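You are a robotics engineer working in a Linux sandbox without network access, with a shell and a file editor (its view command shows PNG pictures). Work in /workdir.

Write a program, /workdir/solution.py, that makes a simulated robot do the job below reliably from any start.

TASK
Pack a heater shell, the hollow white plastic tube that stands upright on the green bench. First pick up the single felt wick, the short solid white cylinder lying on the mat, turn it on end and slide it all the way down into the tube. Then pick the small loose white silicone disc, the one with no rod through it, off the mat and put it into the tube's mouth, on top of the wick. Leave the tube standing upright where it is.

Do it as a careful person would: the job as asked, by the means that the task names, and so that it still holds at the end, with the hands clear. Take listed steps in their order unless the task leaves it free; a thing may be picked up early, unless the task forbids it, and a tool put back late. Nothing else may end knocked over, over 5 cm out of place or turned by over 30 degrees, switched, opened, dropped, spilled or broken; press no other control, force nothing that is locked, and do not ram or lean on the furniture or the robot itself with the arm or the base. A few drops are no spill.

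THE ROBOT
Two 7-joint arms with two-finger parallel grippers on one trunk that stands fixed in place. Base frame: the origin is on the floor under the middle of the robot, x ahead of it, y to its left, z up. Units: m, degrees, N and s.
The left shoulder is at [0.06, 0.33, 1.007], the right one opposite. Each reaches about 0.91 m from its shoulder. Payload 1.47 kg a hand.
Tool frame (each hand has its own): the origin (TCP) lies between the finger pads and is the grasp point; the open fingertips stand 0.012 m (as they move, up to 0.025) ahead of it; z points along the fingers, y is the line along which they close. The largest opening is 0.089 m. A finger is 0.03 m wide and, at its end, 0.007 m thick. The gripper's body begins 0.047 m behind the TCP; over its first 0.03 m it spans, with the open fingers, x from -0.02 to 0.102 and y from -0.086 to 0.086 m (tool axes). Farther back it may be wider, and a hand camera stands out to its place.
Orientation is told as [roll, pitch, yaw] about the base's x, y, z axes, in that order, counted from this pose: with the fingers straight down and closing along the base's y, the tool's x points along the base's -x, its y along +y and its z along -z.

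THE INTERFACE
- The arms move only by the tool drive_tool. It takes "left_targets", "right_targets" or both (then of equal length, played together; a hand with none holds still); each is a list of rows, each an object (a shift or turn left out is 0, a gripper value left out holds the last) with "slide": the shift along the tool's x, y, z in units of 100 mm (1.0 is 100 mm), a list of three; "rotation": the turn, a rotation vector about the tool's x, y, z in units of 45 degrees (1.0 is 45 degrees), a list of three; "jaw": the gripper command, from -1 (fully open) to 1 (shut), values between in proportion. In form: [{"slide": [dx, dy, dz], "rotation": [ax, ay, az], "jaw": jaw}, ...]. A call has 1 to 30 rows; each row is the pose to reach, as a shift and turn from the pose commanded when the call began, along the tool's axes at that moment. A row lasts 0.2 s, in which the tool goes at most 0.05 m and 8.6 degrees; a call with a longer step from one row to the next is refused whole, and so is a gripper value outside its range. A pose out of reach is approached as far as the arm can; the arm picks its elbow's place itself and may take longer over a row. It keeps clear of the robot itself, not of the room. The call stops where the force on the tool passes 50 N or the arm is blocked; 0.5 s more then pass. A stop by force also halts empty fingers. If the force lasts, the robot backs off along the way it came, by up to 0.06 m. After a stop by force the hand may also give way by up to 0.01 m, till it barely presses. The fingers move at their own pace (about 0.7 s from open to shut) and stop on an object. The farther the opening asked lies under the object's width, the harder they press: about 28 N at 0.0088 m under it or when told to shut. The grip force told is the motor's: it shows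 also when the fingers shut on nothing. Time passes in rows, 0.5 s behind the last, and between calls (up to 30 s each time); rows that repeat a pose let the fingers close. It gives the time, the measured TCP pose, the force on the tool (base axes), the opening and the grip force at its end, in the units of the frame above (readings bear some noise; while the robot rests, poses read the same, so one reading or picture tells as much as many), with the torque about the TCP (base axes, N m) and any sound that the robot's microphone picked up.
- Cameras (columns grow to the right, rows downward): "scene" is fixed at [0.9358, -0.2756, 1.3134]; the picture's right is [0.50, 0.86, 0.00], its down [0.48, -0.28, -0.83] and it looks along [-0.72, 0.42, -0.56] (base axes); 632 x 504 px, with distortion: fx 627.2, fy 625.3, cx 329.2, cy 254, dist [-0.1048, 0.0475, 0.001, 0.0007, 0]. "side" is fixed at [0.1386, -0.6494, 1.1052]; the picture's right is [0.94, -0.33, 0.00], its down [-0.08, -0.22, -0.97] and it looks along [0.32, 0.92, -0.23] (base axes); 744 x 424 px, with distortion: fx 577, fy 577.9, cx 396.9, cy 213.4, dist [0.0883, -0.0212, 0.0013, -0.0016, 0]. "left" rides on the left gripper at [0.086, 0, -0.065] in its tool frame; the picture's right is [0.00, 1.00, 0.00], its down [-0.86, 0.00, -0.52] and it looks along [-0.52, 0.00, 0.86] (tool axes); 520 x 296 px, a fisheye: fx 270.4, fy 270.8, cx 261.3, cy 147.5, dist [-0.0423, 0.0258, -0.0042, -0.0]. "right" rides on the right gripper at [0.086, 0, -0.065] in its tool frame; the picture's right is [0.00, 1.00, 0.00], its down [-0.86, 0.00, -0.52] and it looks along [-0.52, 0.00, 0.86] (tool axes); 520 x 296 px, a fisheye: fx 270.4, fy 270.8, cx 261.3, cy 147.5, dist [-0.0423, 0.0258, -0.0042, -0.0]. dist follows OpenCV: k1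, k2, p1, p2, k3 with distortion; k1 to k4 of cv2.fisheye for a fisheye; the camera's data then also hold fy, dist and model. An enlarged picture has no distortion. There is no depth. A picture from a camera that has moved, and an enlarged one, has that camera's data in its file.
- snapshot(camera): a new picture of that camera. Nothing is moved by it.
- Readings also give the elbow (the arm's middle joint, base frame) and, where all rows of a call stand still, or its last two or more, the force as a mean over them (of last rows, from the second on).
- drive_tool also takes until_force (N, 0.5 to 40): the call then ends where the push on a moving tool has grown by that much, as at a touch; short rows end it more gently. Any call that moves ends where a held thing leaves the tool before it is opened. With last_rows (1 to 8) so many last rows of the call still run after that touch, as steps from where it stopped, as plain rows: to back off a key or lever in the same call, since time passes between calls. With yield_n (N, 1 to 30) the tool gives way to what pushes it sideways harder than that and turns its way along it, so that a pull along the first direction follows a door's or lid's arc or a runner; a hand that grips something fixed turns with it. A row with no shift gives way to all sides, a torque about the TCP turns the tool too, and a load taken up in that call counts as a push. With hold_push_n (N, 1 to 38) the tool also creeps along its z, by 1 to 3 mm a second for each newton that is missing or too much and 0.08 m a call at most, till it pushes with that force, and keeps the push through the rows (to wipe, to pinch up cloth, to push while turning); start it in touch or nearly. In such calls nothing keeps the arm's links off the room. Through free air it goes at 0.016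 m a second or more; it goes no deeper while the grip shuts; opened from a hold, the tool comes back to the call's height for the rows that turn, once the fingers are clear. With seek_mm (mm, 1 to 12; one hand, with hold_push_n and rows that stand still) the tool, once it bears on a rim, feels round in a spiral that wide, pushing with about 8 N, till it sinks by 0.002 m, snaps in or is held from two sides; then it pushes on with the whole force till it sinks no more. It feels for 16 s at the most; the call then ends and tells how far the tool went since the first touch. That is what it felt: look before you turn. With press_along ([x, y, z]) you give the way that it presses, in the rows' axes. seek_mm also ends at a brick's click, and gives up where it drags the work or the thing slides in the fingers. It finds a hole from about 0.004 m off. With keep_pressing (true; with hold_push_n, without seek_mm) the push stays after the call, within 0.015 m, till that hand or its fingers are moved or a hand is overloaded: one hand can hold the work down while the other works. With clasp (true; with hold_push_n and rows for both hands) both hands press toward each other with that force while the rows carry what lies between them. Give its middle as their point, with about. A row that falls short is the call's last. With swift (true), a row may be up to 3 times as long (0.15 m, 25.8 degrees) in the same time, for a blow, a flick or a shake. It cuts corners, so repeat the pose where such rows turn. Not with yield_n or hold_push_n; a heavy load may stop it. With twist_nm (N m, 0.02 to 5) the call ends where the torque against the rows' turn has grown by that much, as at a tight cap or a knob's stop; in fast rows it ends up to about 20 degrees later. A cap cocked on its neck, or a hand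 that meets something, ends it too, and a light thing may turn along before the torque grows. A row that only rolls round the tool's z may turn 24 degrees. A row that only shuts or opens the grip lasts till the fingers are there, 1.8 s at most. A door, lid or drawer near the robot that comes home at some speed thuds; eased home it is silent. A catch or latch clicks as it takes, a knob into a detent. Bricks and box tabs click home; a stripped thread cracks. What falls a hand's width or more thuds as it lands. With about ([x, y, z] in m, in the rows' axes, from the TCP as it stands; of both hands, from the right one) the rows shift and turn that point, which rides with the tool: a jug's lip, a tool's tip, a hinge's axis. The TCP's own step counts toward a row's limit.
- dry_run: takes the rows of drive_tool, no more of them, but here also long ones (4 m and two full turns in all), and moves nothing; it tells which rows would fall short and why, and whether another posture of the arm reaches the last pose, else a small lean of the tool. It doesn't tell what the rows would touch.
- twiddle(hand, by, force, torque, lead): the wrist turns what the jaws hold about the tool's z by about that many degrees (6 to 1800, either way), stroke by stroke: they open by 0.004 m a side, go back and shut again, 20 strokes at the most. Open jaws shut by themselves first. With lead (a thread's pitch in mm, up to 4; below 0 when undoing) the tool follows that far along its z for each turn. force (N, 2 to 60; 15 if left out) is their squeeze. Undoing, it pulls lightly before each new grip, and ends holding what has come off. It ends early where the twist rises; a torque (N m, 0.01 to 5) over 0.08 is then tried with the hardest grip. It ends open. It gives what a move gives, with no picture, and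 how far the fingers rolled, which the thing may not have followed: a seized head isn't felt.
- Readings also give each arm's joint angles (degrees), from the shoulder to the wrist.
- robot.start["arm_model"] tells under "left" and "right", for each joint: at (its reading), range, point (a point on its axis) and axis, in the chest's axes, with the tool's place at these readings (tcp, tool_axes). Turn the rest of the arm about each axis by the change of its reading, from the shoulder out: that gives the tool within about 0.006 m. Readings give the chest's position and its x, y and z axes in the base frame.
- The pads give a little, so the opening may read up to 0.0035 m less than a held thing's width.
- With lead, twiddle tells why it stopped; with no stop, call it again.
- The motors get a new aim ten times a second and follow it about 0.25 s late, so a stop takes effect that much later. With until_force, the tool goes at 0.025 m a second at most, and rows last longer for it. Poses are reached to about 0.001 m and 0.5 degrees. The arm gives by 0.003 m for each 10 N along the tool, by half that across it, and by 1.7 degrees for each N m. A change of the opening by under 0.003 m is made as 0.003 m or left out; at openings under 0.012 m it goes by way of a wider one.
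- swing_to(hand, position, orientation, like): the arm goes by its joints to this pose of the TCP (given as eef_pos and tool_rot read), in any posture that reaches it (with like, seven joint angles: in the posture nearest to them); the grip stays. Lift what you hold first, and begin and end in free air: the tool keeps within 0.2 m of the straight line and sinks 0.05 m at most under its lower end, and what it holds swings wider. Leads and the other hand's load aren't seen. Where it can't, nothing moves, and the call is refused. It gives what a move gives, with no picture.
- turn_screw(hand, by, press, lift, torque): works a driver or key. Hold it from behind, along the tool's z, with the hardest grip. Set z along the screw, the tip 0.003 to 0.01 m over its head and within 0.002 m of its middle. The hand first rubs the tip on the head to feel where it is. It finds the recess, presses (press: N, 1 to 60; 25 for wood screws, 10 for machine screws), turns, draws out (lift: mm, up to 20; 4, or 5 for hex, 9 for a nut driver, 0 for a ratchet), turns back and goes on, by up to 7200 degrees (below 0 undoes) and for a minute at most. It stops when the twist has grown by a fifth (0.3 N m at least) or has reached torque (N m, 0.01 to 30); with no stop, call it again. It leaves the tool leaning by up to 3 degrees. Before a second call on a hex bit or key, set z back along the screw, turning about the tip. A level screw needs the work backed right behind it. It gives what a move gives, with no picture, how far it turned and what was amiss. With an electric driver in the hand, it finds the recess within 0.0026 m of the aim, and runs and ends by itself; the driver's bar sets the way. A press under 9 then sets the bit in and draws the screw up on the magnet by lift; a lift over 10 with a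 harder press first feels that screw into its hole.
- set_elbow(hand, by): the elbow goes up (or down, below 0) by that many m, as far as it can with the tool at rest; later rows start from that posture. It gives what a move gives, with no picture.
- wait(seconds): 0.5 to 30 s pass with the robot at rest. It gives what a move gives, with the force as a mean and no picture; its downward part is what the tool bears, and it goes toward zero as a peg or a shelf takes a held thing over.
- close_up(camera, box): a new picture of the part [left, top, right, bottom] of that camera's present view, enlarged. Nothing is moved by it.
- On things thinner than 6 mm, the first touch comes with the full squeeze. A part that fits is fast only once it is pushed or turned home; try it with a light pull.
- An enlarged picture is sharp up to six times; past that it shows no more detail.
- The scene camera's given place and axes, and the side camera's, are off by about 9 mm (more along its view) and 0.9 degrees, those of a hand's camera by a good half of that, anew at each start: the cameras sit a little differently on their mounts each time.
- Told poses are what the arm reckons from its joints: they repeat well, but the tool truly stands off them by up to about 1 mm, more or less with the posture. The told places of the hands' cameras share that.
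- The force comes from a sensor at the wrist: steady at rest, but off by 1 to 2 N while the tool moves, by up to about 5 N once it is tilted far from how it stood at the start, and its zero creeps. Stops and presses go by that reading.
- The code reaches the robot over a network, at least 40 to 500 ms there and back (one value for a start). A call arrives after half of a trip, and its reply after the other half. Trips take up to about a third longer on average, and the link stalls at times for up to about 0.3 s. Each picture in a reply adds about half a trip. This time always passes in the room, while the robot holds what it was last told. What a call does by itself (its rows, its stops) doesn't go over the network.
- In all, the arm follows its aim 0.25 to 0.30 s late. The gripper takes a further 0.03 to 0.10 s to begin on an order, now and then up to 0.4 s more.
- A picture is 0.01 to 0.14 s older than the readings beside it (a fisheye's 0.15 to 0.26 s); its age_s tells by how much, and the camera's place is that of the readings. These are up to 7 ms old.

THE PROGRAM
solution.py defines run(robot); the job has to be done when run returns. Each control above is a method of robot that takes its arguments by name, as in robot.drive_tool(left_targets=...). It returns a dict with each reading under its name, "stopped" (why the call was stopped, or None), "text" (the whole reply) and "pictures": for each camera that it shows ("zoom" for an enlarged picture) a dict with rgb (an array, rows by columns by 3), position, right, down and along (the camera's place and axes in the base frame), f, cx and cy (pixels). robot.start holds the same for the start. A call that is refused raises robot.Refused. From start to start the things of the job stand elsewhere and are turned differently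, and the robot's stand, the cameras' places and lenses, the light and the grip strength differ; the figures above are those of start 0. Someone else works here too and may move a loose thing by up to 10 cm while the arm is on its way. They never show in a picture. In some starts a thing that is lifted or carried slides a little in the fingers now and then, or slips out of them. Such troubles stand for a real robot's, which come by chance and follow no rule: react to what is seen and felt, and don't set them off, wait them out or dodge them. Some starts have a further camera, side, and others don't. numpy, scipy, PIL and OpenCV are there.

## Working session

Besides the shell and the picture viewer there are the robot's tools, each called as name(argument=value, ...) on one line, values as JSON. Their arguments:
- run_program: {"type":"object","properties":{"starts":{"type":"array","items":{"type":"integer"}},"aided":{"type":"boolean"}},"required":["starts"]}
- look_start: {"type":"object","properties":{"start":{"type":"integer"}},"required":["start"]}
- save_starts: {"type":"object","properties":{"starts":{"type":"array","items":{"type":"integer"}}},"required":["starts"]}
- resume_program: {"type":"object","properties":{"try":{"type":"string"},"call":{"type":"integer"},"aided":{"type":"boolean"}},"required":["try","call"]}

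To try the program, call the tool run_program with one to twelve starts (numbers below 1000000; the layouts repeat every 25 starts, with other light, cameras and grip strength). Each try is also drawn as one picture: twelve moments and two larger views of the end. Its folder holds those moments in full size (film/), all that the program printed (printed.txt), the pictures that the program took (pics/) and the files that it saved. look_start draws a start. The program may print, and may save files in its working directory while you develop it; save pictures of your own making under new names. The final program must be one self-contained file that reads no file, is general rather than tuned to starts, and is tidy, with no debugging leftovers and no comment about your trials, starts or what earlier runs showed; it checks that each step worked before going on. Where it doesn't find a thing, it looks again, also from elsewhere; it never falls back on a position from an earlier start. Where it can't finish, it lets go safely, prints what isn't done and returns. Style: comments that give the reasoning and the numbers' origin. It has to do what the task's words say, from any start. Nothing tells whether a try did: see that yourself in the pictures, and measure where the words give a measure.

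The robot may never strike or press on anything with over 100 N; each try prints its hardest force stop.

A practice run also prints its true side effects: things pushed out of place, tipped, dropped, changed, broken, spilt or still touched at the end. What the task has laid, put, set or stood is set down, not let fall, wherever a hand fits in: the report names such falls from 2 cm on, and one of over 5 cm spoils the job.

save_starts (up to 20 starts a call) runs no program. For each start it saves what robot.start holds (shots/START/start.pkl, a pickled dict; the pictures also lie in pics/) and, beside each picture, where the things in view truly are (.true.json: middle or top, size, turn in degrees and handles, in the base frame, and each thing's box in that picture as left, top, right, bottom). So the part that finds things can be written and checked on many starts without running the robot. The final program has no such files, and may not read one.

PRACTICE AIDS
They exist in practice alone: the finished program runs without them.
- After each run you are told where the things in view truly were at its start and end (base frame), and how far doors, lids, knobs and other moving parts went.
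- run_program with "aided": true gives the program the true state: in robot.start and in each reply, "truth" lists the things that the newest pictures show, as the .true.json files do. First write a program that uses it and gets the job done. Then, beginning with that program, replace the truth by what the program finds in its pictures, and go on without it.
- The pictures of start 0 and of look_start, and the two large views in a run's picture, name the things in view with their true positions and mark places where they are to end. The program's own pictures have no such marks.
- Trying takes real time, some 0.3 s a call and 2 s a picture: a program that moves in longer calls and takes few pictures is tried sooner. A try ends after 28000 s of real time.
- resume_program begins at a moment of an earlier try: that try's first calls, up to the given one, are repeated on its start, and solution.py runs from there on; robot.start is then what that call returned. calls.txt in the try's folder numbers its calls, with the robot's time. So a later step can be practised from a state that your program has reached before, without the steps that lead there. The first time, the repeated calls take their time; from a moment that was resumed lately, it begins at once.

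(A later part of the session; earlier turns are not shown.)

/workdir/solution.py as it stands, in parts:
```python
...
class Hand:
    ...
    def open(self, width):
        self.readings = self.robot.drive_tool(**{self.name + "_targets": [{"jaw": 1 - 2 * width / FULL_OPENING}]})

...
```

```bash
cd /workdir && wc -l solution.py && python3 -c "import ast;ast.parse(open('solution.py').read())" && sed -n 1,330p solution.py
```

```text
1100 solution.py
"""Packs a heater shell: the felt wick goes down into the upright tube, then the silicone disc on top of it.

The bore leaves the parts under a millimetre of play and the tube tips easily, so the work is steered by sight.
The hand's camera is calibrated on the tube, and models of the parts are fitted to the edges in its close-ups:
before each grip, in the fingers, over the mouth and at last down in the bore. When a step fails, what is held
is set down, and the part is looked for anew.
"""
import cv2
import numpy as np
from scipy.ndimage import map_coordinates
from scipy.optimize import least_squares
from scipy.spatial.transform import Rotation

MM = 0.001
UP = np.array([0.0, 0.0, 1.0])
# The height of the bench, good enough for searching; before each grip the fingers feel for it.
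BENCH = 0.75
# Blur and glare make a pale part look about this many pixels fatter on each side.
SWELL = 0.9


# ---------------------------------------------------------------- geometry

def unit(v):
    return v / np.linalg.norm(v, axis=-1, keepdims=True)


def turn(vector):
    return Rotation.from_rotvec(vector).as_matrix()


def turn_of(matrix):
    return Rotation.from_matrix(matrix).as_rotvec()


def heading(degrees):
    return np.array([np.cos(np.radians(degrees)), np.sin(np.radians(degrees)), 0.0])


def bearing(v):
    return np.degrees(np.arctan2(v[1], v[0]))


def wrap(degrees):
    return (degrees + 180.0) % 360.0 - 180.0


def sides(polygon):
    return zip(polygon, np.roll(polygon, -1, 0))


class Pose:
    """A place p and axes R (as columns). a * b is b, given in a's frame, seen from outside."""

    def __init__(self, p, R=np.eye(3)):
        self.p, self.R = np.array(p, float), np.array(R, float)

    def __mul__(self, other):
        return Pose(self.at(other.p), self.R @ other.R)

    def at(self, local):
        return np.asarray(local) @ self.R.T + self.p

    def inverse(self):
        return Pose(-self.R.T @ self.p, self.R.T)

    def moved(self, shift=(0, 0, 0), rotation=(0, 0, 0)):
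        return Pose(self.p + shift, turn(rotation) @ self.R)

    @property
    def axis(self):
        return self.R[:, 2]


def lying(place, degrees):
    """The pose of a cylinder on its side, its axis along that heading."""
    axis = heading(degrees)
    return Pose(place, np.c_[UP, np.cross(axis, UP), axis])


# ---------------------------------------------------------------- the parts

class Part:
    """A faceted round part about its z axis; rings are (radius, height) in mm."""

    def __init__(self, name, facets, rings, hole=0.0):
        self.name, self.facets, self.hole = name, facets, hole * MM
        a = np.arange(facets) * 2 * np.pi / facets
        self.rings = np.array([np.c_[r * np.cos(a), r * np.sin(a), z + 0 * a] for r, z in rings]) * MM
        self.radius = max(r for r, _ in rings) * MM
        self.length = np.ptp([z for _, z in rings]) * MM
        self.corners = self.rings.reshape(-1, 3)

    def edges(self, view, pose):
        """The edges that show from this view, as rows of (start, end, sense, is_outline).

        Sense is +1 where the part's surface lies inside the edge and -1 round a hole."""
        hull = cv2.convexHull(view.project(pose.at(self.corners)).astype(np.float32), returnPoints=False)[:, 0]
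        found = [(a, b, 1, True) for a, b in sides(self.corners[hull])]
        sight = unit(view.pose.p - pose.p) @ pose.R
        if self.hole and abs(sight[2]) > 0.35:
            # An end faces the camera: its pinhole shows, and its near edge against the part's side.
            pinhole = unit(self.rings[0][::2] * [1, 1, 0]) * self.hole + [0, 0, np.sign(sight[2]) * self.length / 2]
            found += [(a, b, -1, False) for a, b in sides(pinhole)]
            shoulder = self.rings[2 if sight[2] > 0 else 1]
            found += [(a, b, 1, False) for a, b in sides(shoulder) if unit((a + b)[:2]) @ sight[:2] > 0.3]
        return found


class Tube(Part):
    """Its origin is the middle of the mouth; both edges of the rim show from above."""

    def edges(self, view, pose):
        _, outer, inner = self.rings
        found = [(a, b, 1, True) for a, b in sides(outer)] + [(a, b, -1, True) for a, b in sides(inner)]
        return found + [(a, b, 1, False) for a, b, _, _ in super().edges(view, pose) if min(a[2], b[2]) < 0]


# Sizes of the parts, measured in calibrated close-ups. Wick and disc have a 0.6 mm chamfer at both ends.
TUBE = Tube("tube", 18, [(10.24, -49.06), (10.41, 0.0), (9.54, 0.0)])
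WICK = Part("wick", 20, [(7.96, -17.9), (8.51, -17.35), (8.51, 17.35), (7.96, 17.9)], hole=1.13)
DISC = Part("disc", 20, [(8.11, -2.68), (8.71, -2.03), (8.71, 2.03), (8.11, 2.68)], hole=1.05)
# Down in the tube the wick's chamfer lies in shadow, and only its flat end shows.
SUNK_WICK = Part("wick", 20, [(7.96, z) for z in (-17.9, -17.35, 17.35, 17.9)], hole=1.13)
# The tube's outline ends at its rounded foot, 0.9 mm over the bench.
TUBE.length = 50 * MM


# ---------------------------------------------------------------- seeing

class View:
    """A picture with the pose of its camera (axes: right, down, along)."""

    def __init__(self, picture, pose):
        self.picture, self.pose = picture, pose
        self.rgb = np.asarray(picture["rgb"], np.float32)
        self.size = np.array(self.rgb.shape[1::-1])
        self.focal = np.array([picture["f"], picture.get("fy", picture["f"])])
        self.middle = np.array([picture["cx"], picture["cy"]])
        # What cannot show: these pixels, and all under this height.
        self.hidden, self.lowest = np.zeros(self.rgb.shape[:2], bool), -np.inf

    def project(self, points):
        q = (np.asarray(points) - self.pose.p) @ self.pose.R
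        flat, depth, k = q[..., :2], q[..., 2:], self.picture.get("dist")
        if k is None:
            return flat / depth * self.focal + self.middle
        radius = np.linalg.norm(flat, axis=-1, keepdims=True) + 1e-12
        t = np.minimum(np.arctan2(radius, depth), 1.5)
        bent = t * (1 + k[0] * t ** 2 + k[1] * t ** 4 + k[2] * t ** 6 + k[3] * t ** 8)
        return flat / radius * bent * self.focal + self.middle

    def ray(self, pixel):
        """The line of sight through a pixel of an enlarged (undistorted) picture."""
        return unit(self.pose.R @ np.r_[(pixel - self.middle) / self.focal, 1.0])

    def inside(self, pixels, margin=0):
        return np.all((pixels >= margin) & (pixels < self.size - 1 - margin), axis=-1)

    def shows(self, pixels):
        return ~self.hidden[tuple(np.clip(np.round(pixels).astype(int), 0, self.size - 1).T[::-1])]

    def hide(self, *bodies, outside=False):
        """Rules out what lies behind convex bodies, given by their corners; or all but what lies within them."""
        mask = np.zeros(self.hidden.shape, np.uint8)
        for corners in bodies:
            cv2.fillConvexPoly(mask, cv2.convexHull(np.round(self.project(corners)).astype(np.int32)), 1)
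        self.hidden |= cv2.dilate(mask ^ outside, np.ones((9, 9), np.uint8)) > 0
        return self


class Marks:
    """Points along a part's edges, about every millimetre, with the edge's normal in the picture."""

    def __init__(self, view, part, pose):
        start, end, sense, main = (np.array(column) for column in zip(*part.edges(view, pose)))
        count = np.clip(np.round(np.linalg.norm(end - start, axis=1) / MM), 1, 16).astype(int)
        edge = np.repeat(np.arange(len(count)), count)
        share = np.concatenate([(np.arange(n) + 0.5) / n for n in count])
        local = start[edge] + (end - start)[edge] * share[:, None]
        above = pose.at(local)[:, 2] > min(view.lowest, pose.p[2])
        self.local, edge = local[above], edge[above]
        self.main = main[edge]
        # The parts are mostly paler than what lies behind them, so an edge of the other sense counts less.
        # The tube's rim faces the light and is always paler; its two edges could else be taken for each other.
        self.contrary = np.where(self.main & (part is TUBE), 0.0, 0.4)
        self.pixels = view.project(pose.at(self.local))
        self.along = unit(view.project(pose.at(end)) - view.project(pose.at(start)))[edge]
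        normal = self.along @ [[0, -1], [1, 0]]
        # Normals point away from the part's surface: judged against a point on the axis just behind the edge.
        hub = self.local * [0, 0, 1]
        away = self.pixels - view.project(pose.at(hub))
        self.normal = normal * (np.sign(np.sum(normal * away, axis=1)) * sense[edge])[:, None]


def search(view, part, guesses, reach, level=True):
    """Slides the edges of each guessed pose over the picture by up to reach (m); returns the best pose.

    With level, the part keeps its height, else its distance from the camera."""
    small = cv2.GaussianBlur(cv2.resize(view.rgb, None, fx=0.5, fy=0.5, interpolation=cv2.INTER_AREA), (0, 0), 0.9)
    gy, gx = np.gradient(small, axis=(0, 1))
    across = [np.linalg.norm(gx * np.cos(a) + gy * np.sin(a), axis=2) for a in np.arange(12) * np.pi / 12]
    # An edge counts by how far it runs the right way; it is capped, so that faint edges count nearly like strong ones.
    rating = [(across[b] - 0.5 * across[b - 6]) / (across[b] + 0.5 * across[b - 6] + 8.0) for b in range(12)]
    distance = np.linalg.norm(guesses[0].p - view.pose.p)
    span = int(reach / distance * view.focal[0] / 2) + 1
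    shown = ~view.hidden[::2, ::2][:small.shape[0], :small.shape[1]]
    rating = [np.pad(r * shown, 2 * span) for r in rating]
    best = (-np.inf,)
    for pose in guesses:
        marks = Marks(view, part, pose)
        bins = np.round(np.arctan2(marks.normal[:, 1], marks.normal[:, 0]) * 12 / np.pi).astype(int) % 12
        corners = np.round((marks.pixels - 0.5) / 2).astype(int) + span
        total = np.zeros((2 * span + 1, 2 * span + 1), np.float32)
        for (u, v), b in zip(corners, bins):
            patch = rating[b][max(v, 0):v + 2 * span + 1, max(u, 0):u + 2 * span + 1]
            if patch.shape == total.shape:
                total += patch
        v, u = np.unravel_index(total.argmax(), total.shape)
        best = max(best, (total[v, u] / len(bins), pose, 2.0 * (np.array([u, v]) - span)), key=lambda b: b[0])
    _, pose, shift = best
    ray, offset = view.ray(view.project(pose.p) + shift), pose.p - view.pose.p
    return Pose(view.pose.p + ray * (offset[2] / ray[2] if level else np.linalg.norm(offset)), pose.R)


def nearest_edges(view, smooth, marks, reach):
    """For each mark: how far along its normal the picture's edge lies (px), that edge's contrast,
    and whether the picture is burnt out there, so that white on white cannot show."""
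    steps = np.arange(-reach - 1.5, reach + 1.51, 0.5)
    spots = (marks.pixels[:, None, None] + marks.normal[:, None, None] * steps[:, None, None]
             + marks.along[:, None, None] * np.array([-2.0, 0.0, 2.0])[:, None])
    profile = np.stack([map_coordinates(smooth[..., c], [spots[..., 1], spots[..., 0]], order=1, mode="nearest").mean(2)
                        for c in range(3)], -1)
    burnt = profile[:, abs(steps) < 3.1].max(axis=2).min(axis=1) > 230
    drop = profile[:, :-4] - profile[:, 4:]
    # White differs from the green mat most in red, so red tells an edge's sense.
    contrast = np.linalg.norm(drop, axis=2) / np.sqrt(3) * np.where(drop[..., 0] > 0, 1.0, marks.contrary[:, None])
    steps, left, mid, right = steps[3:-3], contrast[:, :-2], contrast[:, 1:-1], contrast[:, 2:]
    peaks = np.where((mid >= left) & (mid > right), mid, 0.0)
    k = np.argmax(np.sqrt(peaks) * np.exp(-0.5 * (steps / reach) ** 2), axis=1)
    left, mid, right, peak = (a[np.arange(len(k)), k] for a in (left, mid, right, peaks))
    offset = steps[k] + 0.25 * np.clip((left - right) / np.minimum(left - 2 * mid + right, -1e-6), -1, 1)
    return offset, peak * view.inside(marks.pixels, 3), burnt


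def squashed(pose, way, share):
    """The pose with its part pressed to this share of its width along way."""
    return Pose(pose.p, (np.eye(3) + (share - 1) * np.outer(way, way)) @ pose.R)


class Fit:
    """A part's pose, fitted to the edges in an enlarged picture.

    What is known beforehand: the expected pose, the spread (m) of its place along x, y and z,
    and that of its axis (degrees). pinch is (way, share) for a soft part that the jaws press flatter.
    support is the share of the main edges, hidden ones aside, that the picture bears out."""

    def __init__(self, view, part, start, expected, doubt, lean_doubt, pinch=None):
        self.view, self.part, self.expected = view, part, expected
        self.way, self.share = pinch or (UP, 1.0)
        # Weights of what is known: place, axis, squash and swell.
        self.weights = 1 / np.r_[doubt, [np.radians(lean_doubt)] * 3, 0.05 if pinch else 1e-5, 0.2]
        self.smooth = cv2.GaussianBlur(view.rgb, (0, 0), 0.7)
        _, rough, share, _ = self.settle(start, self.share, (6, 4))
        # How the facets stand is unknown, so three turns within one facet are tried.
        tries = [self.settle(rough.moved(rotation=rough.axis * 2 * np.pi / part.facets * k / 3), share, (3, 2.5, 2, 2))
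                 for k in range(3)]
        _, self.pose, _, self.support = max(tries, key=lambda t: t[0])

    def settle(self, pose, share, reaches):
        """Gauss-Newton with outliers played down, looking for edges ever nearer (px) to the model's.

        Gives a score, the pose, the share of its width that the part is pressed to, and its support."""
        swell = SWELL
        for reach in reaches:
            marks = Marks(self.view, self.part, squashed(pose, self.way, share))
            offset, contrast, burnt = nearest_edges(self.view, self.smooth, marks, reach)
            seen = self.view.shows(marks.pixels)
            # Grain alone makes edges of some 2.5 grey levels; a true edge is found to half a pixel.
            weight = np.clip((contrast - 2.5) / 10, 0, 1) * seen * ~burnt
            target = marks.pixels + marks.normal * offset[:, None]

            def misfit(step):
                moved = pose.moved(step[:3], step[3:6])
                pixels = self.view.project(squashed(moved, self.way, share + step[6]).at(marks.local))
                known = np.r_[moved.p - self.expected.p, np.cross(self.expected.axis, moved.axis),
                              share + step[6] - self.share, swell + step[7] - SWELL]
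                return np.r_[np.sum((pixels - target) * marks.normal, axis=1) + swell + step[7], known * self.weights]

            for _ in range(3):
                error = misfit(np.zeros(8))
                slope = np.array([misfit(step) - error for step in np.eye(8) * 1e-6]).T / 1e-6
                trust = np.r_[weight / 0.5 ** 2 / (1 + (error[:-8] / (0.25 * reach)) ** 2), np.ones(8)]
                damping = np.diag([0, 0, 0, 100, 100, 100, 0, 0])
                step = -np.linalg.solve(slope.T @ (slope * trust[:, None]) + damping, slope.T @ (trust * error))
                pose, share, swell = pose.moved(step[:3], step[3:6]), share + step[6], swell + step[7]
        error, counted = misfit(np.zeros(8))[:-8], marks.main & seen
        borne_out = (abs(error) < 0.9) & (contrast > 4) & counted & ~burnt
        support = borne_out.sum() / max(np.sum(counted & ~burnt), 0.5 * counted.sum(), 1)
        return np.mean(weight * np.exp(-(error / 0.5) ** 2)), pose, share, support


class Plan:
    """A wide picture laid flat on the bench, over all that the arms can reach."""

    CELL = 1.5 * MM
    CORNER = np.array([0.22, -0.5])
    SHAPE = (480, 668)

    def __init__(self, view):
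        self.view = view
        pixels = view.project(self.place(np.stack(np.indices(self.SHAPE), -1))).astype(np.float32)
        rgb = cv2.GaussianBlur(cv2.remap(view.rgb, pixels[..., 0], pixels[..., 1], cv2.INTER_LINEAR), (0, 0), 1.0)
        red, green, blue = np.moveaxis(rgb, -1, 0)
        # Pale things stand out most in red; an opening wider than any of the parts gives their background.
        ground = cv2.morphologyEx(red, cv2.MORPH_OPEN, cv2.getStructuringElement(cv2.MORPH_ELLIPSE, (23, 23)))
        self.pale = (red - ground) * view.inside(pixels, 2)
        # The mat is green, but grey where it mirrors a lamp: so all counts that joins the green without an edge.
        steep = np.linalg.norm(np.gradient(rgb, axis=(0, 1)), axis=0).max(axis=2)
        green_or_grey = (blue < 1.4 * green) & (red < 1.2 * green) & (green > 25)
        calm = green_or_grey & (cv2.blur(steep, (3, 3)) < 2.0 + 0.02 * green)
        _, regions = cv2.connectedComponents(calm.astype(np.uint8), connectivity=4)
        greens = np.bincount(regions.ravel(), (green > 1.15 * red).ravel()) / np.bincount(regions.ravel())
        self.mat = calm & (greens[regions] > 0.4)

    @classmethod
    def cell(cls, points):
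        cells = np.round((np.asarray(points)[..., :2] - cls.CORNER) / cls.CELL).astype(int)
        return tuple(np.moveaxis(np.clip(cells, 0, np.array(cls.SHAPE) - 1), -1, 0))
```

run_program(starts=[400,427,453,480,506,533,559,586,612,639,665,692])

```text
start 400: the program ran to its end; ended at 189 s after 129 calls; force stops 0; side effects: none; picture: runs/039_start400/film.png
truly, at the start (base frame, m): fibre wick middle [0.474, 0.049, 0.758], turned 45.0 degrees; first shell bore top [0.58, 0.085, 0.752], turned -45.0 degrees; plastic shell middle [0.58, 0.085, 0.775], turned -45.0 degrees; sleeve tub lid middle [0.672, 0.247, 0.798], turned -44.0 degrees; sleeve tub middle [0.672, 0.247, 0.775], turned -44.0 degrees
truly, at the end (base frame, m): fibre wick middle [0.58, 0.085, 0.77], turned 175.0 degrees; first shell bore top [0.58, 0.085, 0.752], turned -45.0 degrees; silicone disc middle [0.58, 0.085, 0.791], turned -85.0 degrees; top left small parts cabinet drawer middle [0.735, 0.517, 0.984], slid to 0.0 (shut 0.0, open 0.125); plastic shell middle [0.704, 0.486, 0.869], turned 45.0 degrees
truly, parts that move: top left small parts cabinet drawer slides from 0 (shut) to 125 (open) mm: 0 at the start, 0 to 0 on the way, 0 at the end; middle third small parts cabinet drawer slides from 0 (shut) to 125 (open) mm: 0 at the start, 0 to 0 on the way, 0 at the end; middle right small parts cabinet drawer slides from 0 (shut) to 125 (open) mm: 0 at the start, 0 to 0 on the way, 0 at the end; bottom third small parts cabinet drawer slides from 0 (shut) to 125 (open) mm: 0 at the start, 0 to 0 on the way, 0 at the end; top third small parts cabinet drawer slides from 0 (shut) to 125 (open) mm: 0 at the start, 0 to 0 on the way, 0 at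 the end; middle second small parts cabinet drawer slides from 0 (shut) to 125 (open) mm: 0 at the start, 0 to 0 on the way, 0 at the end; bottom right small parts cabinet drawer slides from 0 (shut) to 125 (open) mm: 0 at the start, 0 to 0 on the way, 0 at the end
Done: the wick is at the bottom of the tube and the disc lies on it.

start 427: the program ran to its end; ended at 221 s after 130 calls; force stops 0; side effects: none; picture: runs/039_start427/film.png
truly, at the start (base frame, m): fibre wick middle [0.509, -0.056, 0.758], turned 45.0 degrees; first shell bore top [0.615, -0.021, 0.752], turned -45.0 degrees; plastic shell middle [0.615, -0.021, 0.775], turned -45.0 degrees; sleeve tub lid middle [0.707, 0.141, 0.798], turned -44.0 degrees; sleeve tub middle [0.707, 0.141, 0.775], turned -44.0 degrees; plastic shell middle [0.739, 0.38, 0.869], turned 45.0 degrees; top left small parts cabinet drawer middle [0.77, 0.411, 0.984], slid to 0.0 (shut 0.0, open 0.125)
truly, at the end (base frame, m): fibre wick middle [0.616, -0.021, 0.77], turned 168.0 degrees; first shell bore top [0.615, -0.021, 0.752], turned -45.0 degrees; silicone disc middle [0.616, -0.021, 0.791], turned 8.0 degrees; top left small parts cabinet drawer middle [0.77, 0.411, 0.984], slid to 0.0 (shut 0.0, open 0.125)
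truly, parts that move: top left small parts cabinet drawer slides from 0 (shut) to 125 (open) mm: 0 at the start, 0 to 0 on the way, 0 at the end; middle third small parts cabinet drawer slides from 0 (shut) to 125 (open) mm: 0 at the start, 0 to 0 on the way, 0 at the end; middle second small parts cabinet drawer slides from 0 (shut) to 125 (open) mm: 0 at the start, 0 to 0 on the way, 0 at the end; bottom third small parts cabinet drawer slides from 0 (shut) to 125 (open) mm: 0 at the start, 0 to 0 on the way, 0 at the end; top third small parts cabinet drawer slides from 0 (shut) to 125 (open) mm: 0 at the start, 0 to 0 on the way, 0 at the end; middle right small parts cabinet drawer slides from 0 (shut) to 125 (open) mm: 0 at the start, 0 to 0 on the way, 0 at the end; bottom second small parts cabinet drawer slides from 0 (shut) to 125 (open) mm: 0 at the start, 0 to 0 on the way, 0 at the end; bottom right small parts cabinet drawer slides from 0 (shut) to 125 (open) mm: 0 at the start, 0 to 0 on the way, 0 at the end
Done: the wick is at the bottom of the tube and the disc lies on it.

start 453: the program ran to its end; ended at 305 s after 219 calls; force stops 0; side effects: none; picture: runs/039_start453/film.png
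truly, at the start (base frame, m): fibre wick middle [0.544, 0.05, 0.758], turned 45.0 degrees; first shell bore top [0.651, 0.085, 0.752], turned -45.0 degrees; plastic shell middle [0.651, 0.085, 0.775], turned -45.0 degrees; sleeve tub lid middle [0.743, 0.247, 0.798], turned -44.0 degrees; sleeve tub middle [0.743, 0.247, 0.775], turned -44.0 degrees
truly, at the end (base frame, m): fibre wick middle [0.651, 0.085, 0.77], turned 179.0 degrees; first shell bore top [0.651, 0.085, 0.752], turned -41.0 degrees; silicone disc middle [0.652, 0.085, 0.791], turned 50.0 degrees
truly, parts that move: middle third small parts cabinet drawer slides from 0 (shut) to 125 (open) mm: 0 at the start, 0 to 0 on the way, 0 at the end; bottom third small parts cabinet drawer slides from 0 (shut) to 125 (open) mm: 0 at the start, 0 to 0 on the way, 0 at the end; middle second small parts cabinet drawer slides from 0 (shut) to 125 (open) mm: 0 at the start, 0 to 0 on the way, 0 at the end; middle right small parts cabinet drawer slides from 0 (shut) to 125 (open) mm: 0 at the start, 0 to 0 on the way, 0 at the end; top third small parts cabinet drawer slides from 0 (shut) to 125 (open) mm: 0 at the start, 0 to 0 on the way, 0 at the end; bottom second small parts cabinet drawer slides from 0 (shut) to 125 (open) mm: 0 at the start, 0 to 0 on the way, 0 at the end; bottom right small parts cabinet drawer slides from 0 (shut) to 125 (open) mm: 0 at the start, 0 to 0 on the way, 0 at the end
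While packing the disc: the right arm stopped: stopped in row 2 (right hand): the held thing left the tool; the commanded pose is now the measured one
While packing the disc: the right arm stopped: the pose was not reached
While packing the disc: the right arm stopped: the pose was not reached
Done: the wick is at the bottom of the tube and the disc lies on it.

start 480: the program ran to its end; ended at 192 s after 134 calls; force stops 0; side effects: none; picture: runs/039_start480/film.png
truly, at the start (base frame, m): fibre wick middle [0.438, 0.014, 0.758], turned 45.0 degrees; first shell bore top [0.544, 0.049, 0.752], turned -45.0 degrees; plastic shell middle [0.544, 0.049, 0.775], turned -45.0 degrees; sleeve tub lid middle [0.637, 0.212, 0.798], turned -44.0 degrees; sleeve tub middle [0.637, 0.212, 0.775], turned -44.0 degrees
truly, at the end (base frame, m): fibre wick middle [0.545, 0.049, 0.77], turned 173.0 degrees; first shell bore top [0.544, 0.05, 0.752], turned -45.0 degrees; silicone disc middle [0.545, 0.049, 0.791], turned -142.0 degrees; top left small parts cabinet drawer middle [0.7, 0.481, 0.984], slid to 0.0 (shut 0.0, open 0.125); plastic shell middle [0.669, 0.45, 0.869], turned 45.0 degrees; plastic shell middle [0.69, 0.472, 0.869], turned 49.0 degrees; middle left small parts cabinet drawer middle [0.7, 0.481, 0.887], slid to 0.0 (shut 0.0, open 0.125); top second small parts cabinet drawer middle [0.768, 0.413, 0.984], slid to 0.0 (shut 0.0, open 0.125); plastic shell middle [0.711, 0.493, 0.869], turned 53.0 degrees
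truly, parts that move: top left small parts cabinet drawer slides from 0 (shut) to 125 (open) mm: 0 at the start, 0 to 0 on the way, 0 at the end; middle left small parts cabinet drawer slides from 0 (shut) to 125 (open) mm: 0 at the start, 0 to 0 on the way, 0 at the end; top second small parts cabinet drawer slides from 0 (shut) to 125 (open) mm: 0 at the start, 0 to 0 on the way, 0 at the end; middle third small parts cabinet drawer slides from 0 (shut) to 125 (open) mm: 0 at the start, 0 to 0 on the way, 0 at the end; bottom third small parts cabinet drawer slides from 0 (shut) to 125 (open) mm: 0 at the start, 0 to 0 on the way, 0 at the end; middle right small parts cabinet drawer slides from 0 (shut) to 125 (open) mm: 0 at the start, 0 to 0 on the way, 0 at the end; middle second small parts cabinet drawer slides from 0 (shut) to 125 (open) mm: 0 at the start, 0 to 0 on the way, 0 at the end; top third small parts cabinet drawer slides from 0 (shut) to 125 (open) mm: 0 at the start, 0 to 0 on the way, 0 at the end
Done: the wick is at the bottom of the tube and the disc lies on it.

start 506: the program ran to its end; ended at 178 s after 131 calls; force stops 0; side effects: none; picture: runs/039_start506/film.png
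truly, at the start (base frame, m): fibre wick middle [0.474, 0.049, 0.758], turned 45.0 degrees; first shell bore top [0.58, 0.085, 0.752], turned -45.0 degrees; plastic shell middle [0.58, 0.085, 0.775], turned -45.0 degrees; sleeve tub lid middle [0.672, 0.247, 0.798], turned -44.0 degrees; sleeve tub middle [0.672, 0.247, 0.775], turned -44.0 degrees; plastic shell middle [0.704, 0.486, 0.869], turned 45.0 degrees
truly, at the end (base frame, m): fibre wick middle [0.579, 0.085, 0.77], turned 172.0 degrees; first shell bore top [0.58, 0.085, 0.752], turned -45.0 degrees; silicone disc middle [0.58, 0.085, 0.791], turned -38.0 degrees; top left small parts cabinet drawer middle [0.735, 0.517, 0.984], slid to 0.0 (shut 0.0, open 0.125); plastic shell middle [0.704, 0.486, 0.869], turned 45.0 degrees
truly, parts that move: top left small parts cabinet drawer slides from 0 (shut) to 125 (open) mm: 0 at the start, 0 to 0 on the way, 0 at the end; middle third small parts cabinet drawer slides from 0 (shut) to 125 (open) mm: 0 at the start, 0 to 0 on the way, 0 at the end; bottom third small parts cabinet drawer slides from 0 (shut) to 125 (open) mm: 0 at the start, 0 to 0 on the way, 0 at the end; middle second small parts cabinet drawer slides from 0 (shut) to 125 (open) mm: 0 at the start, 0 to 0 on the way, 0 at the end; middle right small parts cabinet drawer slides from 0 (shut) to 125 (open) mm: 0 at the start, 0 to 0 on the way, 0 at the end; bottom right small parts cabinet drawer slides from 0 (shut) to 125 (open) mm: 0 at the start, 0 to 0 on the way, 0 at the end; top right small parts cabinet drawer slides from 0 (shut) to 125 (open) mm: 0 at the start, 0 to 0 on the way, 0 at the end; top third small parts cabinet drawer slides from 0 (shut) to 125 (open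) mm: 0 at the start, 0 to 0 on the way, 0 at the end
Done: the wick is at the bottom of the tube and the disc lies on it.

start 533: the program ran to its end; ended at 162 s after 128 calls; force stops 0; side effects: none; picture: runs/039_start533/film.png
truly, at the start (base frame, m): fibre wick middle [0.509, 0.014, 0.758], turned 45.0 degrees; first shell bore top [0.615, 0.049, 0.752], turned -45.0 degrees; plastic shell middle [0.615, 0.049, 0.775], turned -45.0 degrees; sleeve tub lid middle [0.707, 0.212, 0.798], turned -44.0 degrees; sleeve tub middle [0.707, 0.212, 0.775], turned -44.0 degrees
truly, at the end (base frame, m): fibre wick middle [0.615, 0.05, 0.77], turned 170.0 degrees; first shell bore top [0.615, 0.05, 0.752], turned -45.0 degrees; silicone disc middle [0.615, 0.05, 0.791], turned -71.0 degrees; top left small parts cabinet drawer middle [0.771, 0.481, 0.984], slid to 0.0 (shut 0.0, open 0.125)
truly, parts that move: top left small parts cabinet drawer slides from 0 (shut) to 125 (open) mm: 0 at the start, 0 to 0 on the way, 0 at the end; middle third small parts cabinet drawer slides from 0 (shut) to 125 (open) mm: 0 at the start, 0 to 0 on the way, 0 at the end; middle right small parts cabinet drawer slides from 0 (shut) to 125 (open) mm: 0 at the start, 0 to 0 on the way, 0 at the end; bottom third small parts cabinet drawer slides from 0 (shut) to 125 (open) mm: 0 at the start, 0 to 0 on the way, 0 at the end; top third small parts cabinet drawer slides from 0 (shut) to 125 (open) mm: 0 at the start, 0 to 0 on the way, 0 at the end; middle second small parts cabinet drawer slides from 0 (shut) to 125 (open) mm: 0 at the start, 0 to 0 on the way, 0 at the end; bottom second small parts cabinet drawer slides from 0 (shut)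 to 125 (open) mm: 0 at the start, 0 to 0 on the way, 0 at the end; bottom right small parts cabinet drawer slides from 0 (shut) to 125 (open) mm: 0 at the start, 0 to 0 on the way, 0 at the end
Done: the wick is at the bottom of the tube and the disc lies on it.

start 559: the program ran to its end; ended at 190 s after 135 calls; force stops 0; side effects: none; picture: runs/039_start559/film.png
truly, at the start (base frame, m): fibre wick middle [0.509, -0.056, 0.758], turned 45.0 degrees; first shell bore top [0.615, -0.021, 0.752], turned -45.0 degrees; plastic shell middle [0.615, -0.021, 0.775], turned -45.0 degrees; sleeve tub lid middle [0.707, 0.141, 0.798], turned -44.0 degrees
truly, at the end (base frame, m): fibre wick middle [0.616, -0.021, 0.77], turned 166.0 degrees; first shell bore top [0.615, -0.021, 0.752], turned -45.0 degrees; silicone disc middle [0.615, -0.021, 0.791], turned -47.0 degrees; top left small parts cabinet drawer middle [0.77, 0.411, 0.984], slid to 0.0 (shut 0.0, open 0.125)
truly, parts that move: top left small parts cabinet drawer slides from 0 (shut) to 125 (open) mm: 0 at the start, 0 to 0 on the way, 0 at the end; middle third small parts cabinet drawer slides from 0 (shut) to 125 (open) mm: 0 at the start, 0 to 0 on the way, 0 at the end; middle right small parts cabinet drawer slides from 0 (shut) to 125 (open) mm: 0 at the start, 0 to 0 on the way, 0 at the end; bottom third small parts cabinet drawer slides from 0 (shut) to 125 (open) mm: 0 at the start, 0 to 0 on the way, 0 at the end; top third small parts cabinet drawer slides from 0 (shut) to 125 (open) mm: 0 at the start, 0 to 0 on the way, 0 at the end; middle second small parts cabinet drawer slides from 0 (shut) to 125 (open) mm: 0 at the start, 0 to 0 on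 the way, 0 at the end; bottom second small parts cabinet drawer slides from 0 (shut) to 125 (open) mm: 0 at the start, 0 to 0 on the way, 0 at the end; bottom right small parts cabinet drawer slides from 0 (shut) to 125 (open) mm: 0 at the start, 0 to 0 on the way, 0 at the end
Done: the wick is at the bottom of the tube and the disc lies on it.

start 586: the program ran to its end; ended at 151 s after 125 calls; force stops 0; side effects: none; picture: runs/039_start586/film.png
truly, at the start (base frame, m): fibre wick middle [0.509, 0.014, 0.758], turned 45.0 degrees; first shell bore top [0.615, 0.049, 0.752], turned -45.0 degrees; plastic shell middle [0.615, 0.049, 0.775], turned -45.0 degrees; sleeve tub lid middle [0.707, 0.212, 0.798], turned -44.0 degrees
truly, at the end (base frame, m): fibre wick middle [0.614, 0.05, 0.77], turned 163.0 degrees; first shell bore top [0.615, 0.049, 0.752], turned -45.0 degrees; silicone disc middle [0.615, 0.05, 0.791], turned 111.0 degrees; top left small parts cabinet drawer middle [0.771, 0.481, 0.984], slid to 0.0 (shut 0.0, open 0.125)
truly, parts that move: top left small parts cabinet drawer slides from 0 (shut) to 125 (open) mm: 0 at the start, 0 to 0 on the way, 0 at the end; middle third small parts cabinet drawer slides from 0 (shut) to 125 (open) mm: 0 at the start, 0 to 0 on the way, 0 at the end; middle second small parts cabinet drawer slides from 0 (shut) to 125 (open) mm: 0 at the start, 0 to 0 on the way, 0 at the end; bottom third small parts cabinet drawer slides from 0 (shut) to 125 (open) mm: 0 at the start, 0 to 0 on the way, 0 at the end; middle right small parts cabinet drawer slides from 0 (shut) to 125 (open) mm: 0 at the start, 0 to 0 on the way, 0 at the end; top third small parts cabinet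 drawer slides from 0 (shut) to 125 (open) mm: 0 at the start, 0 to 0 on the way, 0 at the end; bottom second small parts cabinet drawer slides from 0 (shut) to 125 (open) mm: 0 at the start, 0 to 0 on the way, 0 at the end; bottom right small parts cabinet drawer slides from 0 (shut) to 125 (open) mm: 0 at the start, 0 to 0 on the way, 0 at the end
Done: the wick is at the bottom of the tube and the disc lies on it.

start 612: the program ran to its end; ended at 191 s after 132 calls; force stops 0; side effects: none; picture: runs/039_start612/film.png
truly, at the start (base frame, m): fibre wick middle [0.474, 0.05, 0.758], turned 45.0 degrees; first shell bore top [0.58, 0.085, 0.752], turned -45.0 degrees; plastic shell middle [0.58, 0.085, 0.775], turned -45.0 degrees; sleeve tub lid middle [0.672, 0.247, 0.798], turned -44.0 degrees; sleeve tub middle [0.672, 0.247, 0.775], turned -44.0 degrees; plastic shell middle [0.704, 0.486, 0.869], turned 45.0 degrees; top left small parts cabinet drawer middle [0.735, 0.517, 0.984], slid to 0.0 (shut 0.0, open 0.125)
truly, at the end (base frame, m): fibre wick middle [0.58, 0.086, 0.77], turned 178.0 degrees; first shell bore top [0.58, 0.085, 0.752], turned -45.0 degrees; silicone disc middle [0.58, 0.085, 0.791], turned -132.0 degrees; top left small parts cabinet drawer middle [0.735, 0.517, 0.984], slid to 0.0 (shut 0.0, open 0.125); plastic shell middle [0.704, 0.486, 0.869], turned 45.0 degrees
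truly, parts that move: top left small parts cabinet drawer slides from 0 (shut) to 125 (open) mm: 0 at the start, 0 to 0 on the way, 0 at the end; middle third small parts cabinet drawer slides from 0 (shut) to 125 (open) mm: 0 at the start, 0 to 0 on the way, 0 at the end; bottom third small parts cabinet drawer slides from 0 (shut) to 125 (open) mm: 0 at the start, 0 to 0 on the way, 0 at the end; middle second small parts cabinet drawer slides from 0 (shut) to 125 (open) mm: 0 at the start, 0 to 0 on the way, 0 at the end; middle right small parts cabinet drawer slides from 0 (shut) to 125 (open) mm: 0 at the start, 0 to 0 on the way, 0 at the end; bottom right small parts cabinet drawer slides from 0 (shut) to 125 (open) mm: 0 at the start, 0 to 0 on the way, 0 at the end
Done: the wick is at the bottom of the tube and the disc lies on it.

start 639: the program ran to its end; ended at 178 s after 143 calls; force stops 0; side effects: none; picture: runs/039_start639/film.png
truly, at the start (base frame, m): fibre wick middle [0.544, -0.021, 0.758], turned 45.0 degrees; first shell bore top [0.651, 0.014, 0.752], turned -45.0 degrees; plastic shell middle [0.651, 0.014, 0.775], turned -45.0 degrees; sleeve tub lid middle [0.743, 0.176, 0.798], turned -44.0 degrees; sleeve tub middle [0.743, 0.176, 0.775], turned -44.0 degrees
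truly, at the end (base frame, m): fibre wick middle [0.649, 0.014, 0.77], turned 166.0 degrees; first shell bore top [0.65, 0.014, 0.752], turned -45.0 degrees; silicone disc middle [0.65, 0.014, 0.791], turned 15.0 degrees
truly, parts that move: middle third small parts cabinet drawer slides from 0 (shut) to 125 (open) mm: 0 at the start, 0 to 0 on the way, 0 at the end; middle right small parts cabinet drawer slides from 0 (shut) to 125 (open) mm: 0 at the start, 0 to 0 on the way, 0 at the end; bottom third small parts cabinet drawer slides from 0 (shut) to 125 (open) mm: 0 at the start, 0 to 0 on the way, 0 at the end; top third small parts cabinet drawer slides from 0 (shut) to 125 (open) mm: 0 at the start, 0 to 0 on the way, 0 at the end; middle second small parts cabinet drawer slides from 0 (shut) to 125 (open) mm: 0 at the start, 0 to 0 on the way, 0 at the end; bottom right small parts cabinet drawer slides from 0 (shut) to 125 (open) mm: 0 at the start, 0 to 0 on the way, 0 at the end; bottom second small parts cabinet drawer slides from 0 (shut) to 125 (open) mm: 0 at the start, 0 to 0 on the way, 0 at the end
Done: the wick is at the bottom of the tube and the disc lies on it.

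start 665: the program ran to its end; ended at 236 s after 137 calls; force stops 0; side effects: none; picture: runs/039_start665/film.png
truly, at the start (base frame, m): fibre wick middle [0.544, -0.021, 0.758], turned 45.0 degrees; first shell bore top [0.651, 0.014, 0.752], turned -45.0 degrees; plastic shell middle [0.651, 0.014, 0.775], turned -45.0 degrees
truly, at the end (base frame, m): fibre wick middle [0.651, 0.014, 0.77], turned 174.0 degrees; first shell bore top [0.651, 0.014, 0.752], turned -45.0 degrees; silicone disc middle [0.651, 0.014, 0.791], turned 68.0 degrees
truly, parts that move: middle third small parts cabinet drawer slides from 0 (shut) to 125 (open) mm: 0 at the start, 0 to 0 on the way, 0 at the end; bottom third small parts cabinet drawer slides from 0 (shut) to 125 (open) mm: 0 at the start, 0 to 0 on the way, 0 at the end; middle second small parts cabinet drawer slides from 0 (shut) to 125 (open) mm: 0 at the start, 0 to 0 on the way, 0 at the end; middle right small parts cabinet drawer slides from 0 (shut) to 125 (open) mm: 0 at the start, 0 to 0 on the way, 0 at the end; top third small parts cabinet drawer slides from 0 (shut) to 125 (open) mm: 0 at the start, 0 to 0 on the way, 0 at the end; bottom second small parts cabinet drawer slides from 0 (shut) to 125 (open) mm: 0 at the start, 0 to 0 on the way, 0 at the end; bottom right small parts cabinet drawer slides from 0 (shut) to 125 (open) mm: 0 at the start, 0 to 0 on the way, 0 at the end
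Done: the wick is at the bottom of the tube and the disc lies on it.

start 692: the program ran to its end; ended at 188 s after 147 calls; force stops 0; side effects: none; picture: runs/039_start692/film.png
truly, at the start (base frame, m): fibre wick middle [0.509, 0.085, 0.758], turned 45.0 degrees; first shell bore top [0.615, 0.12, 0.752], turned -45.0 degrees; sleeve tub lid middle [0.707, 0.283, 0.798], turned -44.0 degrees; plastic shell middle [0.615, 0.12, 0.775], turned -45.0 degrees; sleeve tub middle [0.707, 0.283, 0.775], turned -44.0 degrees; plastic shell middle [0.739, 0.521, 0.869], turned 45.0 degrees; top left small parts cabinet drawer middle [0.77, 0.552, 0.984], slid to 0.0 (shut 0.0, open 0.125); top second small parts cabinet drawer middle [0.839, 0.484, 0.984], slid to 0.0 (shut 0.0, open 0.125); plastic shell middle [0.761, 0.543, 0.869], turned 49.0 degrees; middle left small parts cabinet drawer middle [0.77, 0.552, 0.887], slid to 0.0 (shut 0.0, open 0.125); middle second small parts cabinet drawer middle [0.839, 0.484, 0.887], slid to 0.0 (shut 0.0, open 0.125)
truly, at the end (base frame, m): fibre wick middle [0.615, 0.121, 0.77], turned 175.0 degrees; first shell bore top [0.615, 0.12, 0.752], turned -45.0 degrees; silicone disc middle [0.615, 0.12, 0.791], turned -87.0 degrees
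truly, parts that move: top left small parts cabinet drawer slides from 0 (shut) to 125 (open) mm: 0 at the start, 0 to 0 on the way, 0 at the end; top second small parts cabinet drawer slides from 0 (shut) to 125 (open) mm: 0 at the start, 0 to 0 on the way, 0 at the end; middle left small parts cabinet drawer slides from 0 (shut) to 125 (open) mm: 0 at the start, 0 to 0 on the way, 0 at the end; middle second small parts cabinet drawer slides from 0 (shut) to 125 (open) mm: 0 at the start, 0 to 0 on the way, 0 at the end; middle third small parts cabinet drawer slides from 0 (shut) to 125 (open) mm: 0 at the start, 0 to 0 on the way, 0 at the end; bottom third small parts cabinet drawer slides from 0 (shut) to 125 (open) mm: 0 at the start, 0 to 0 on the way, 0 at the end; middle right small parts cabinet drawer slides from 0 (shut) to 125 (open) mm: 0 at the start, 0 to 0 on the way, 0 at the end; top third small parts cabinet drawer slides from 0 (shut) to 125 (open) mm: 0 at the start, 0 to 0 on the way, 0 at the end
Done: the wick is at the bottom of the tube and the disc lies on it.
```

View /workdir/runs/039_start453/film.png

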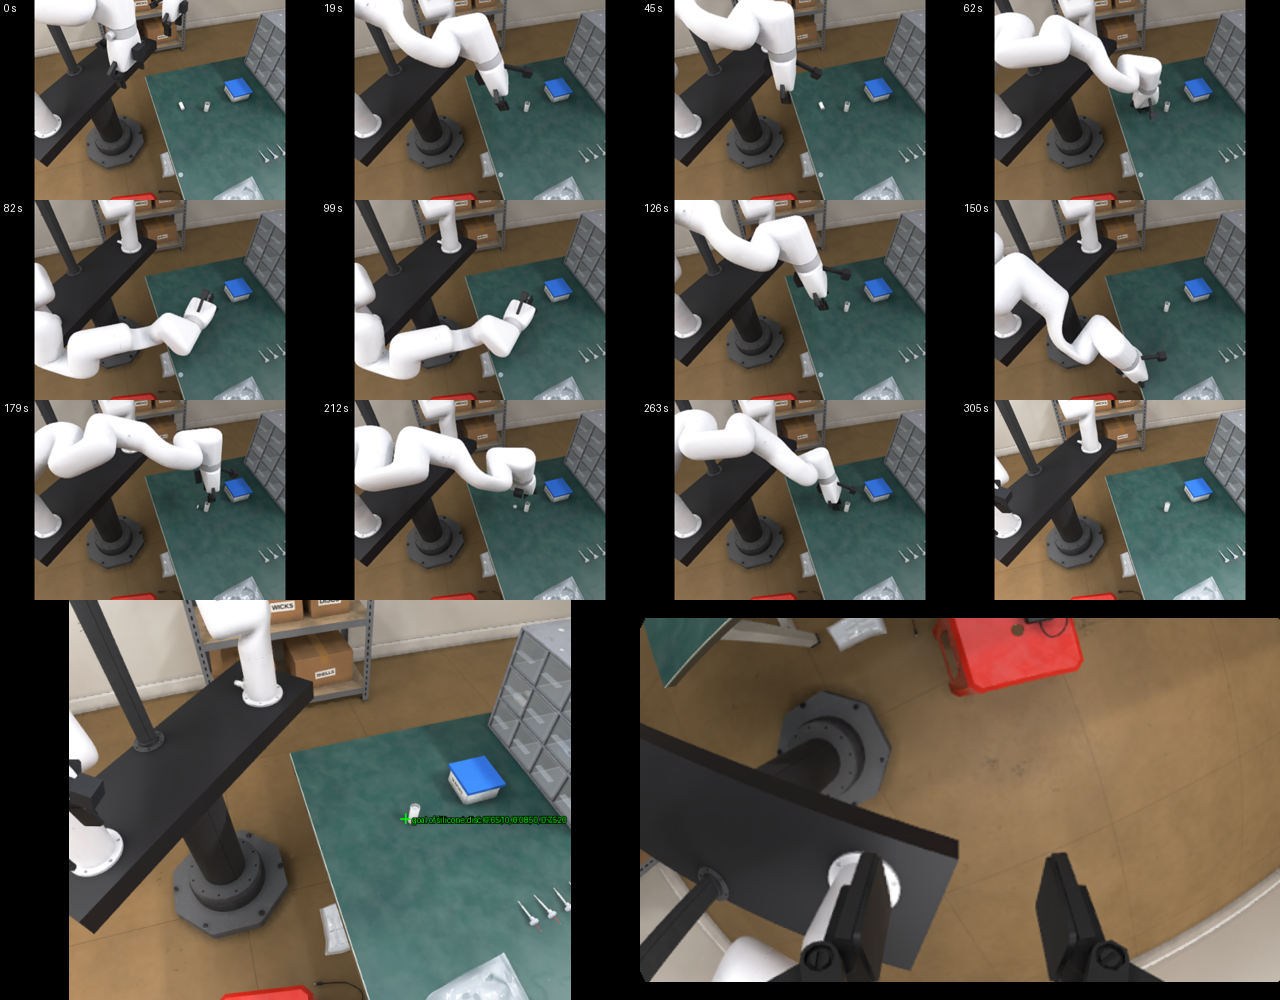

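```bash
cd /workdir && cat runs/039_start453/printed.txt; cut -c1-260 runs/039_start453/calls.txt | sed -n 60,220p
```

```text
While packing the disc: the right arm stopped: stopped in row 2 (right hand): the held thing left the tool; the commanded pose is now the measured one
While packing the disc: the right arm stopped: the pose was not reached
While packing the disc: the right arm stopped: the pose was not reached
Done: the wick is at the bottom of the tube and the disc lies on it.
60 89.8 s drive_tool
61 91.0 s wait
62 93.5 s drive_tool
63 94.8 s wait
64 97.4 s drive_tool
65 98.6 s wait
66 101.2 s drive_tool
67 102.4 s wait
68 102.6 s close_up
69 107.6 s drive_tool
70 108.9 s drive_tool
71 110.2 s wait
72 110.4 s close_up
73 111.7 s drive_tool
74 113.3 s drive_tool
75 114.2 s drive_tool
76 115.6 s drive_tool
77 118.7 s drive_tool
78 120.0 s wait
79 120.2 s close_up
80 120.6 s close_up
81 121.8 s drive_tool
82 125.1 s drive_tool
83 126.3 s wait
84 126.5 s snapshot
85 128.9 s drive_tool
86 130.1 s wait
87 130.3 s snapshot
88 130.8 s close_up
89 132.7 s drive_tool
90 133.8 s swing_to
91 136.0 s drive_tool
92 137.2 s wait
93 137.4 s snapshot
94 137.9 s close_up
95 139.2 s drive_tool
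96 141.8 s drive_tool
97 143.0 s wait
98 143.2 s close_up
99 145.4 s drive_tool
100 148.4 s drive_tool
101 149.7 s wait
102 150.6 s drive_tool
103 151.9 s wait
104 152.1 s close_up
105 153.2 s drive_tool
106 154.4 s wait
107 156.1 s drive_tool
108 157.4 s drive_tool
109 160.5 s drive_tool
110 161.8 s wait
111 162.0 s close_up
112 162.4 s close_up
113 163.9 s drive_tool
114 164.8 s drive_tool
115 166.2 s drive_tool
116 169.3 s drive_tool
117 170.5 s wait
118 170.8 s close_up
119 171.2 s close_up
120 172.6 s drive_tool
121 175.5 s drive_tool
122 176.7 s wait
123 176.9 s close_up
124 177.3 s close_up
125 178.6 s drive_tool
126 181.6 s drive_tool
127 182.8 s wait
128 183.1 s close_up
129 183.6 s close_up
130 184.8 s drive_tool
131 189.2 s drive_tool
132 190.4 s wait
133 190.7 s close_up
134 191.1 s close_up
135 195.2 s drive_tool
136 196.4 s wait
137 196.7 s snapshot
138 199.0 s drive_tool
139 200.2 s wait
140 200.4 s snapshot
141 200.8 s close_up
142 202.8 s drive_tool
143 203.8 s swing_to
144 205.2 s drive_tool
145 208.9 s drive_tool
146 210.5 s drive_tool
147 211.6 s drive_tool
148 212.8 s drive_tool
149 214.1 s drive_tool
150 215.7 s drive_tool
151 216.9 s wait
152 217.1 s close_up
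153 217.6 s close_up
154 218.9 s drive_tool
155 221.9 s drive_tool
156 223.1 s wait
157 223.3 s close_up
158 223.7 s close_up
159 225.0 s drive_tool
160 227.9 s drive_tool
161 229.2 s wait
162 229.4 s close_up
163 229.9 s close_up
164 231.2 s drive_tool
165 235.6 s drive_tool
166 236.8 s wait
167 237.0 s close_up
168 237.4 s close_up
169 240.7 s drive_tool
170 241.9 s wait
171 242.2 s snapshot
172 242.7 s close_up
173 245.0 s drive_tool
174 246.0 s swing_to
175 248.3 s drive_tool
176 249.6 s wait
177 249.8 s snapshot
178 250.2 s close_up
179 251.8 s drive_tool
180 254.3 s drive_tool
181 255.5 s wait
182 255.8 s close_up
183 257.9 s drive_tool
184 261.3 s drive_tool
185 262.5 s wait
186 263.5 s drive_tool
187 264.8 s wait
188 264.9 s close_up
189 266.1 s drive_tool
190 267.3 s wait
191 269.0 s drive_tool
192 270.4 s drive_tool
193 273.0 s drive_tool
194 274.3 s wait
195 274.5 s close_up
196 274.9 s close_up
197 276.4 s drive_tool
198 277.4 s drive_tool
199 278.6 s wait
200 278.8 s close_up
201 279.3 s close_up
202 280.5 s drive_tool
203 281.8 s wait
204 284.3 s drive_tool
205 285.5 s wait
206 285.8 s close_up
207 287.7 s drive_tool
208 288.9 s wait
209 289.1 s close_up
210 289.6 s close_up
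211 290.9 s drive_tool
212 292.4 s drive_tool
213 293.5 s drive_tool
214 294.9 s drive_tool
215 298.1 s drive_tool
216 299.3 s wait
217 299.5 s close_up
218 300.0 s close_up
219 304.9 s drive_tool
```

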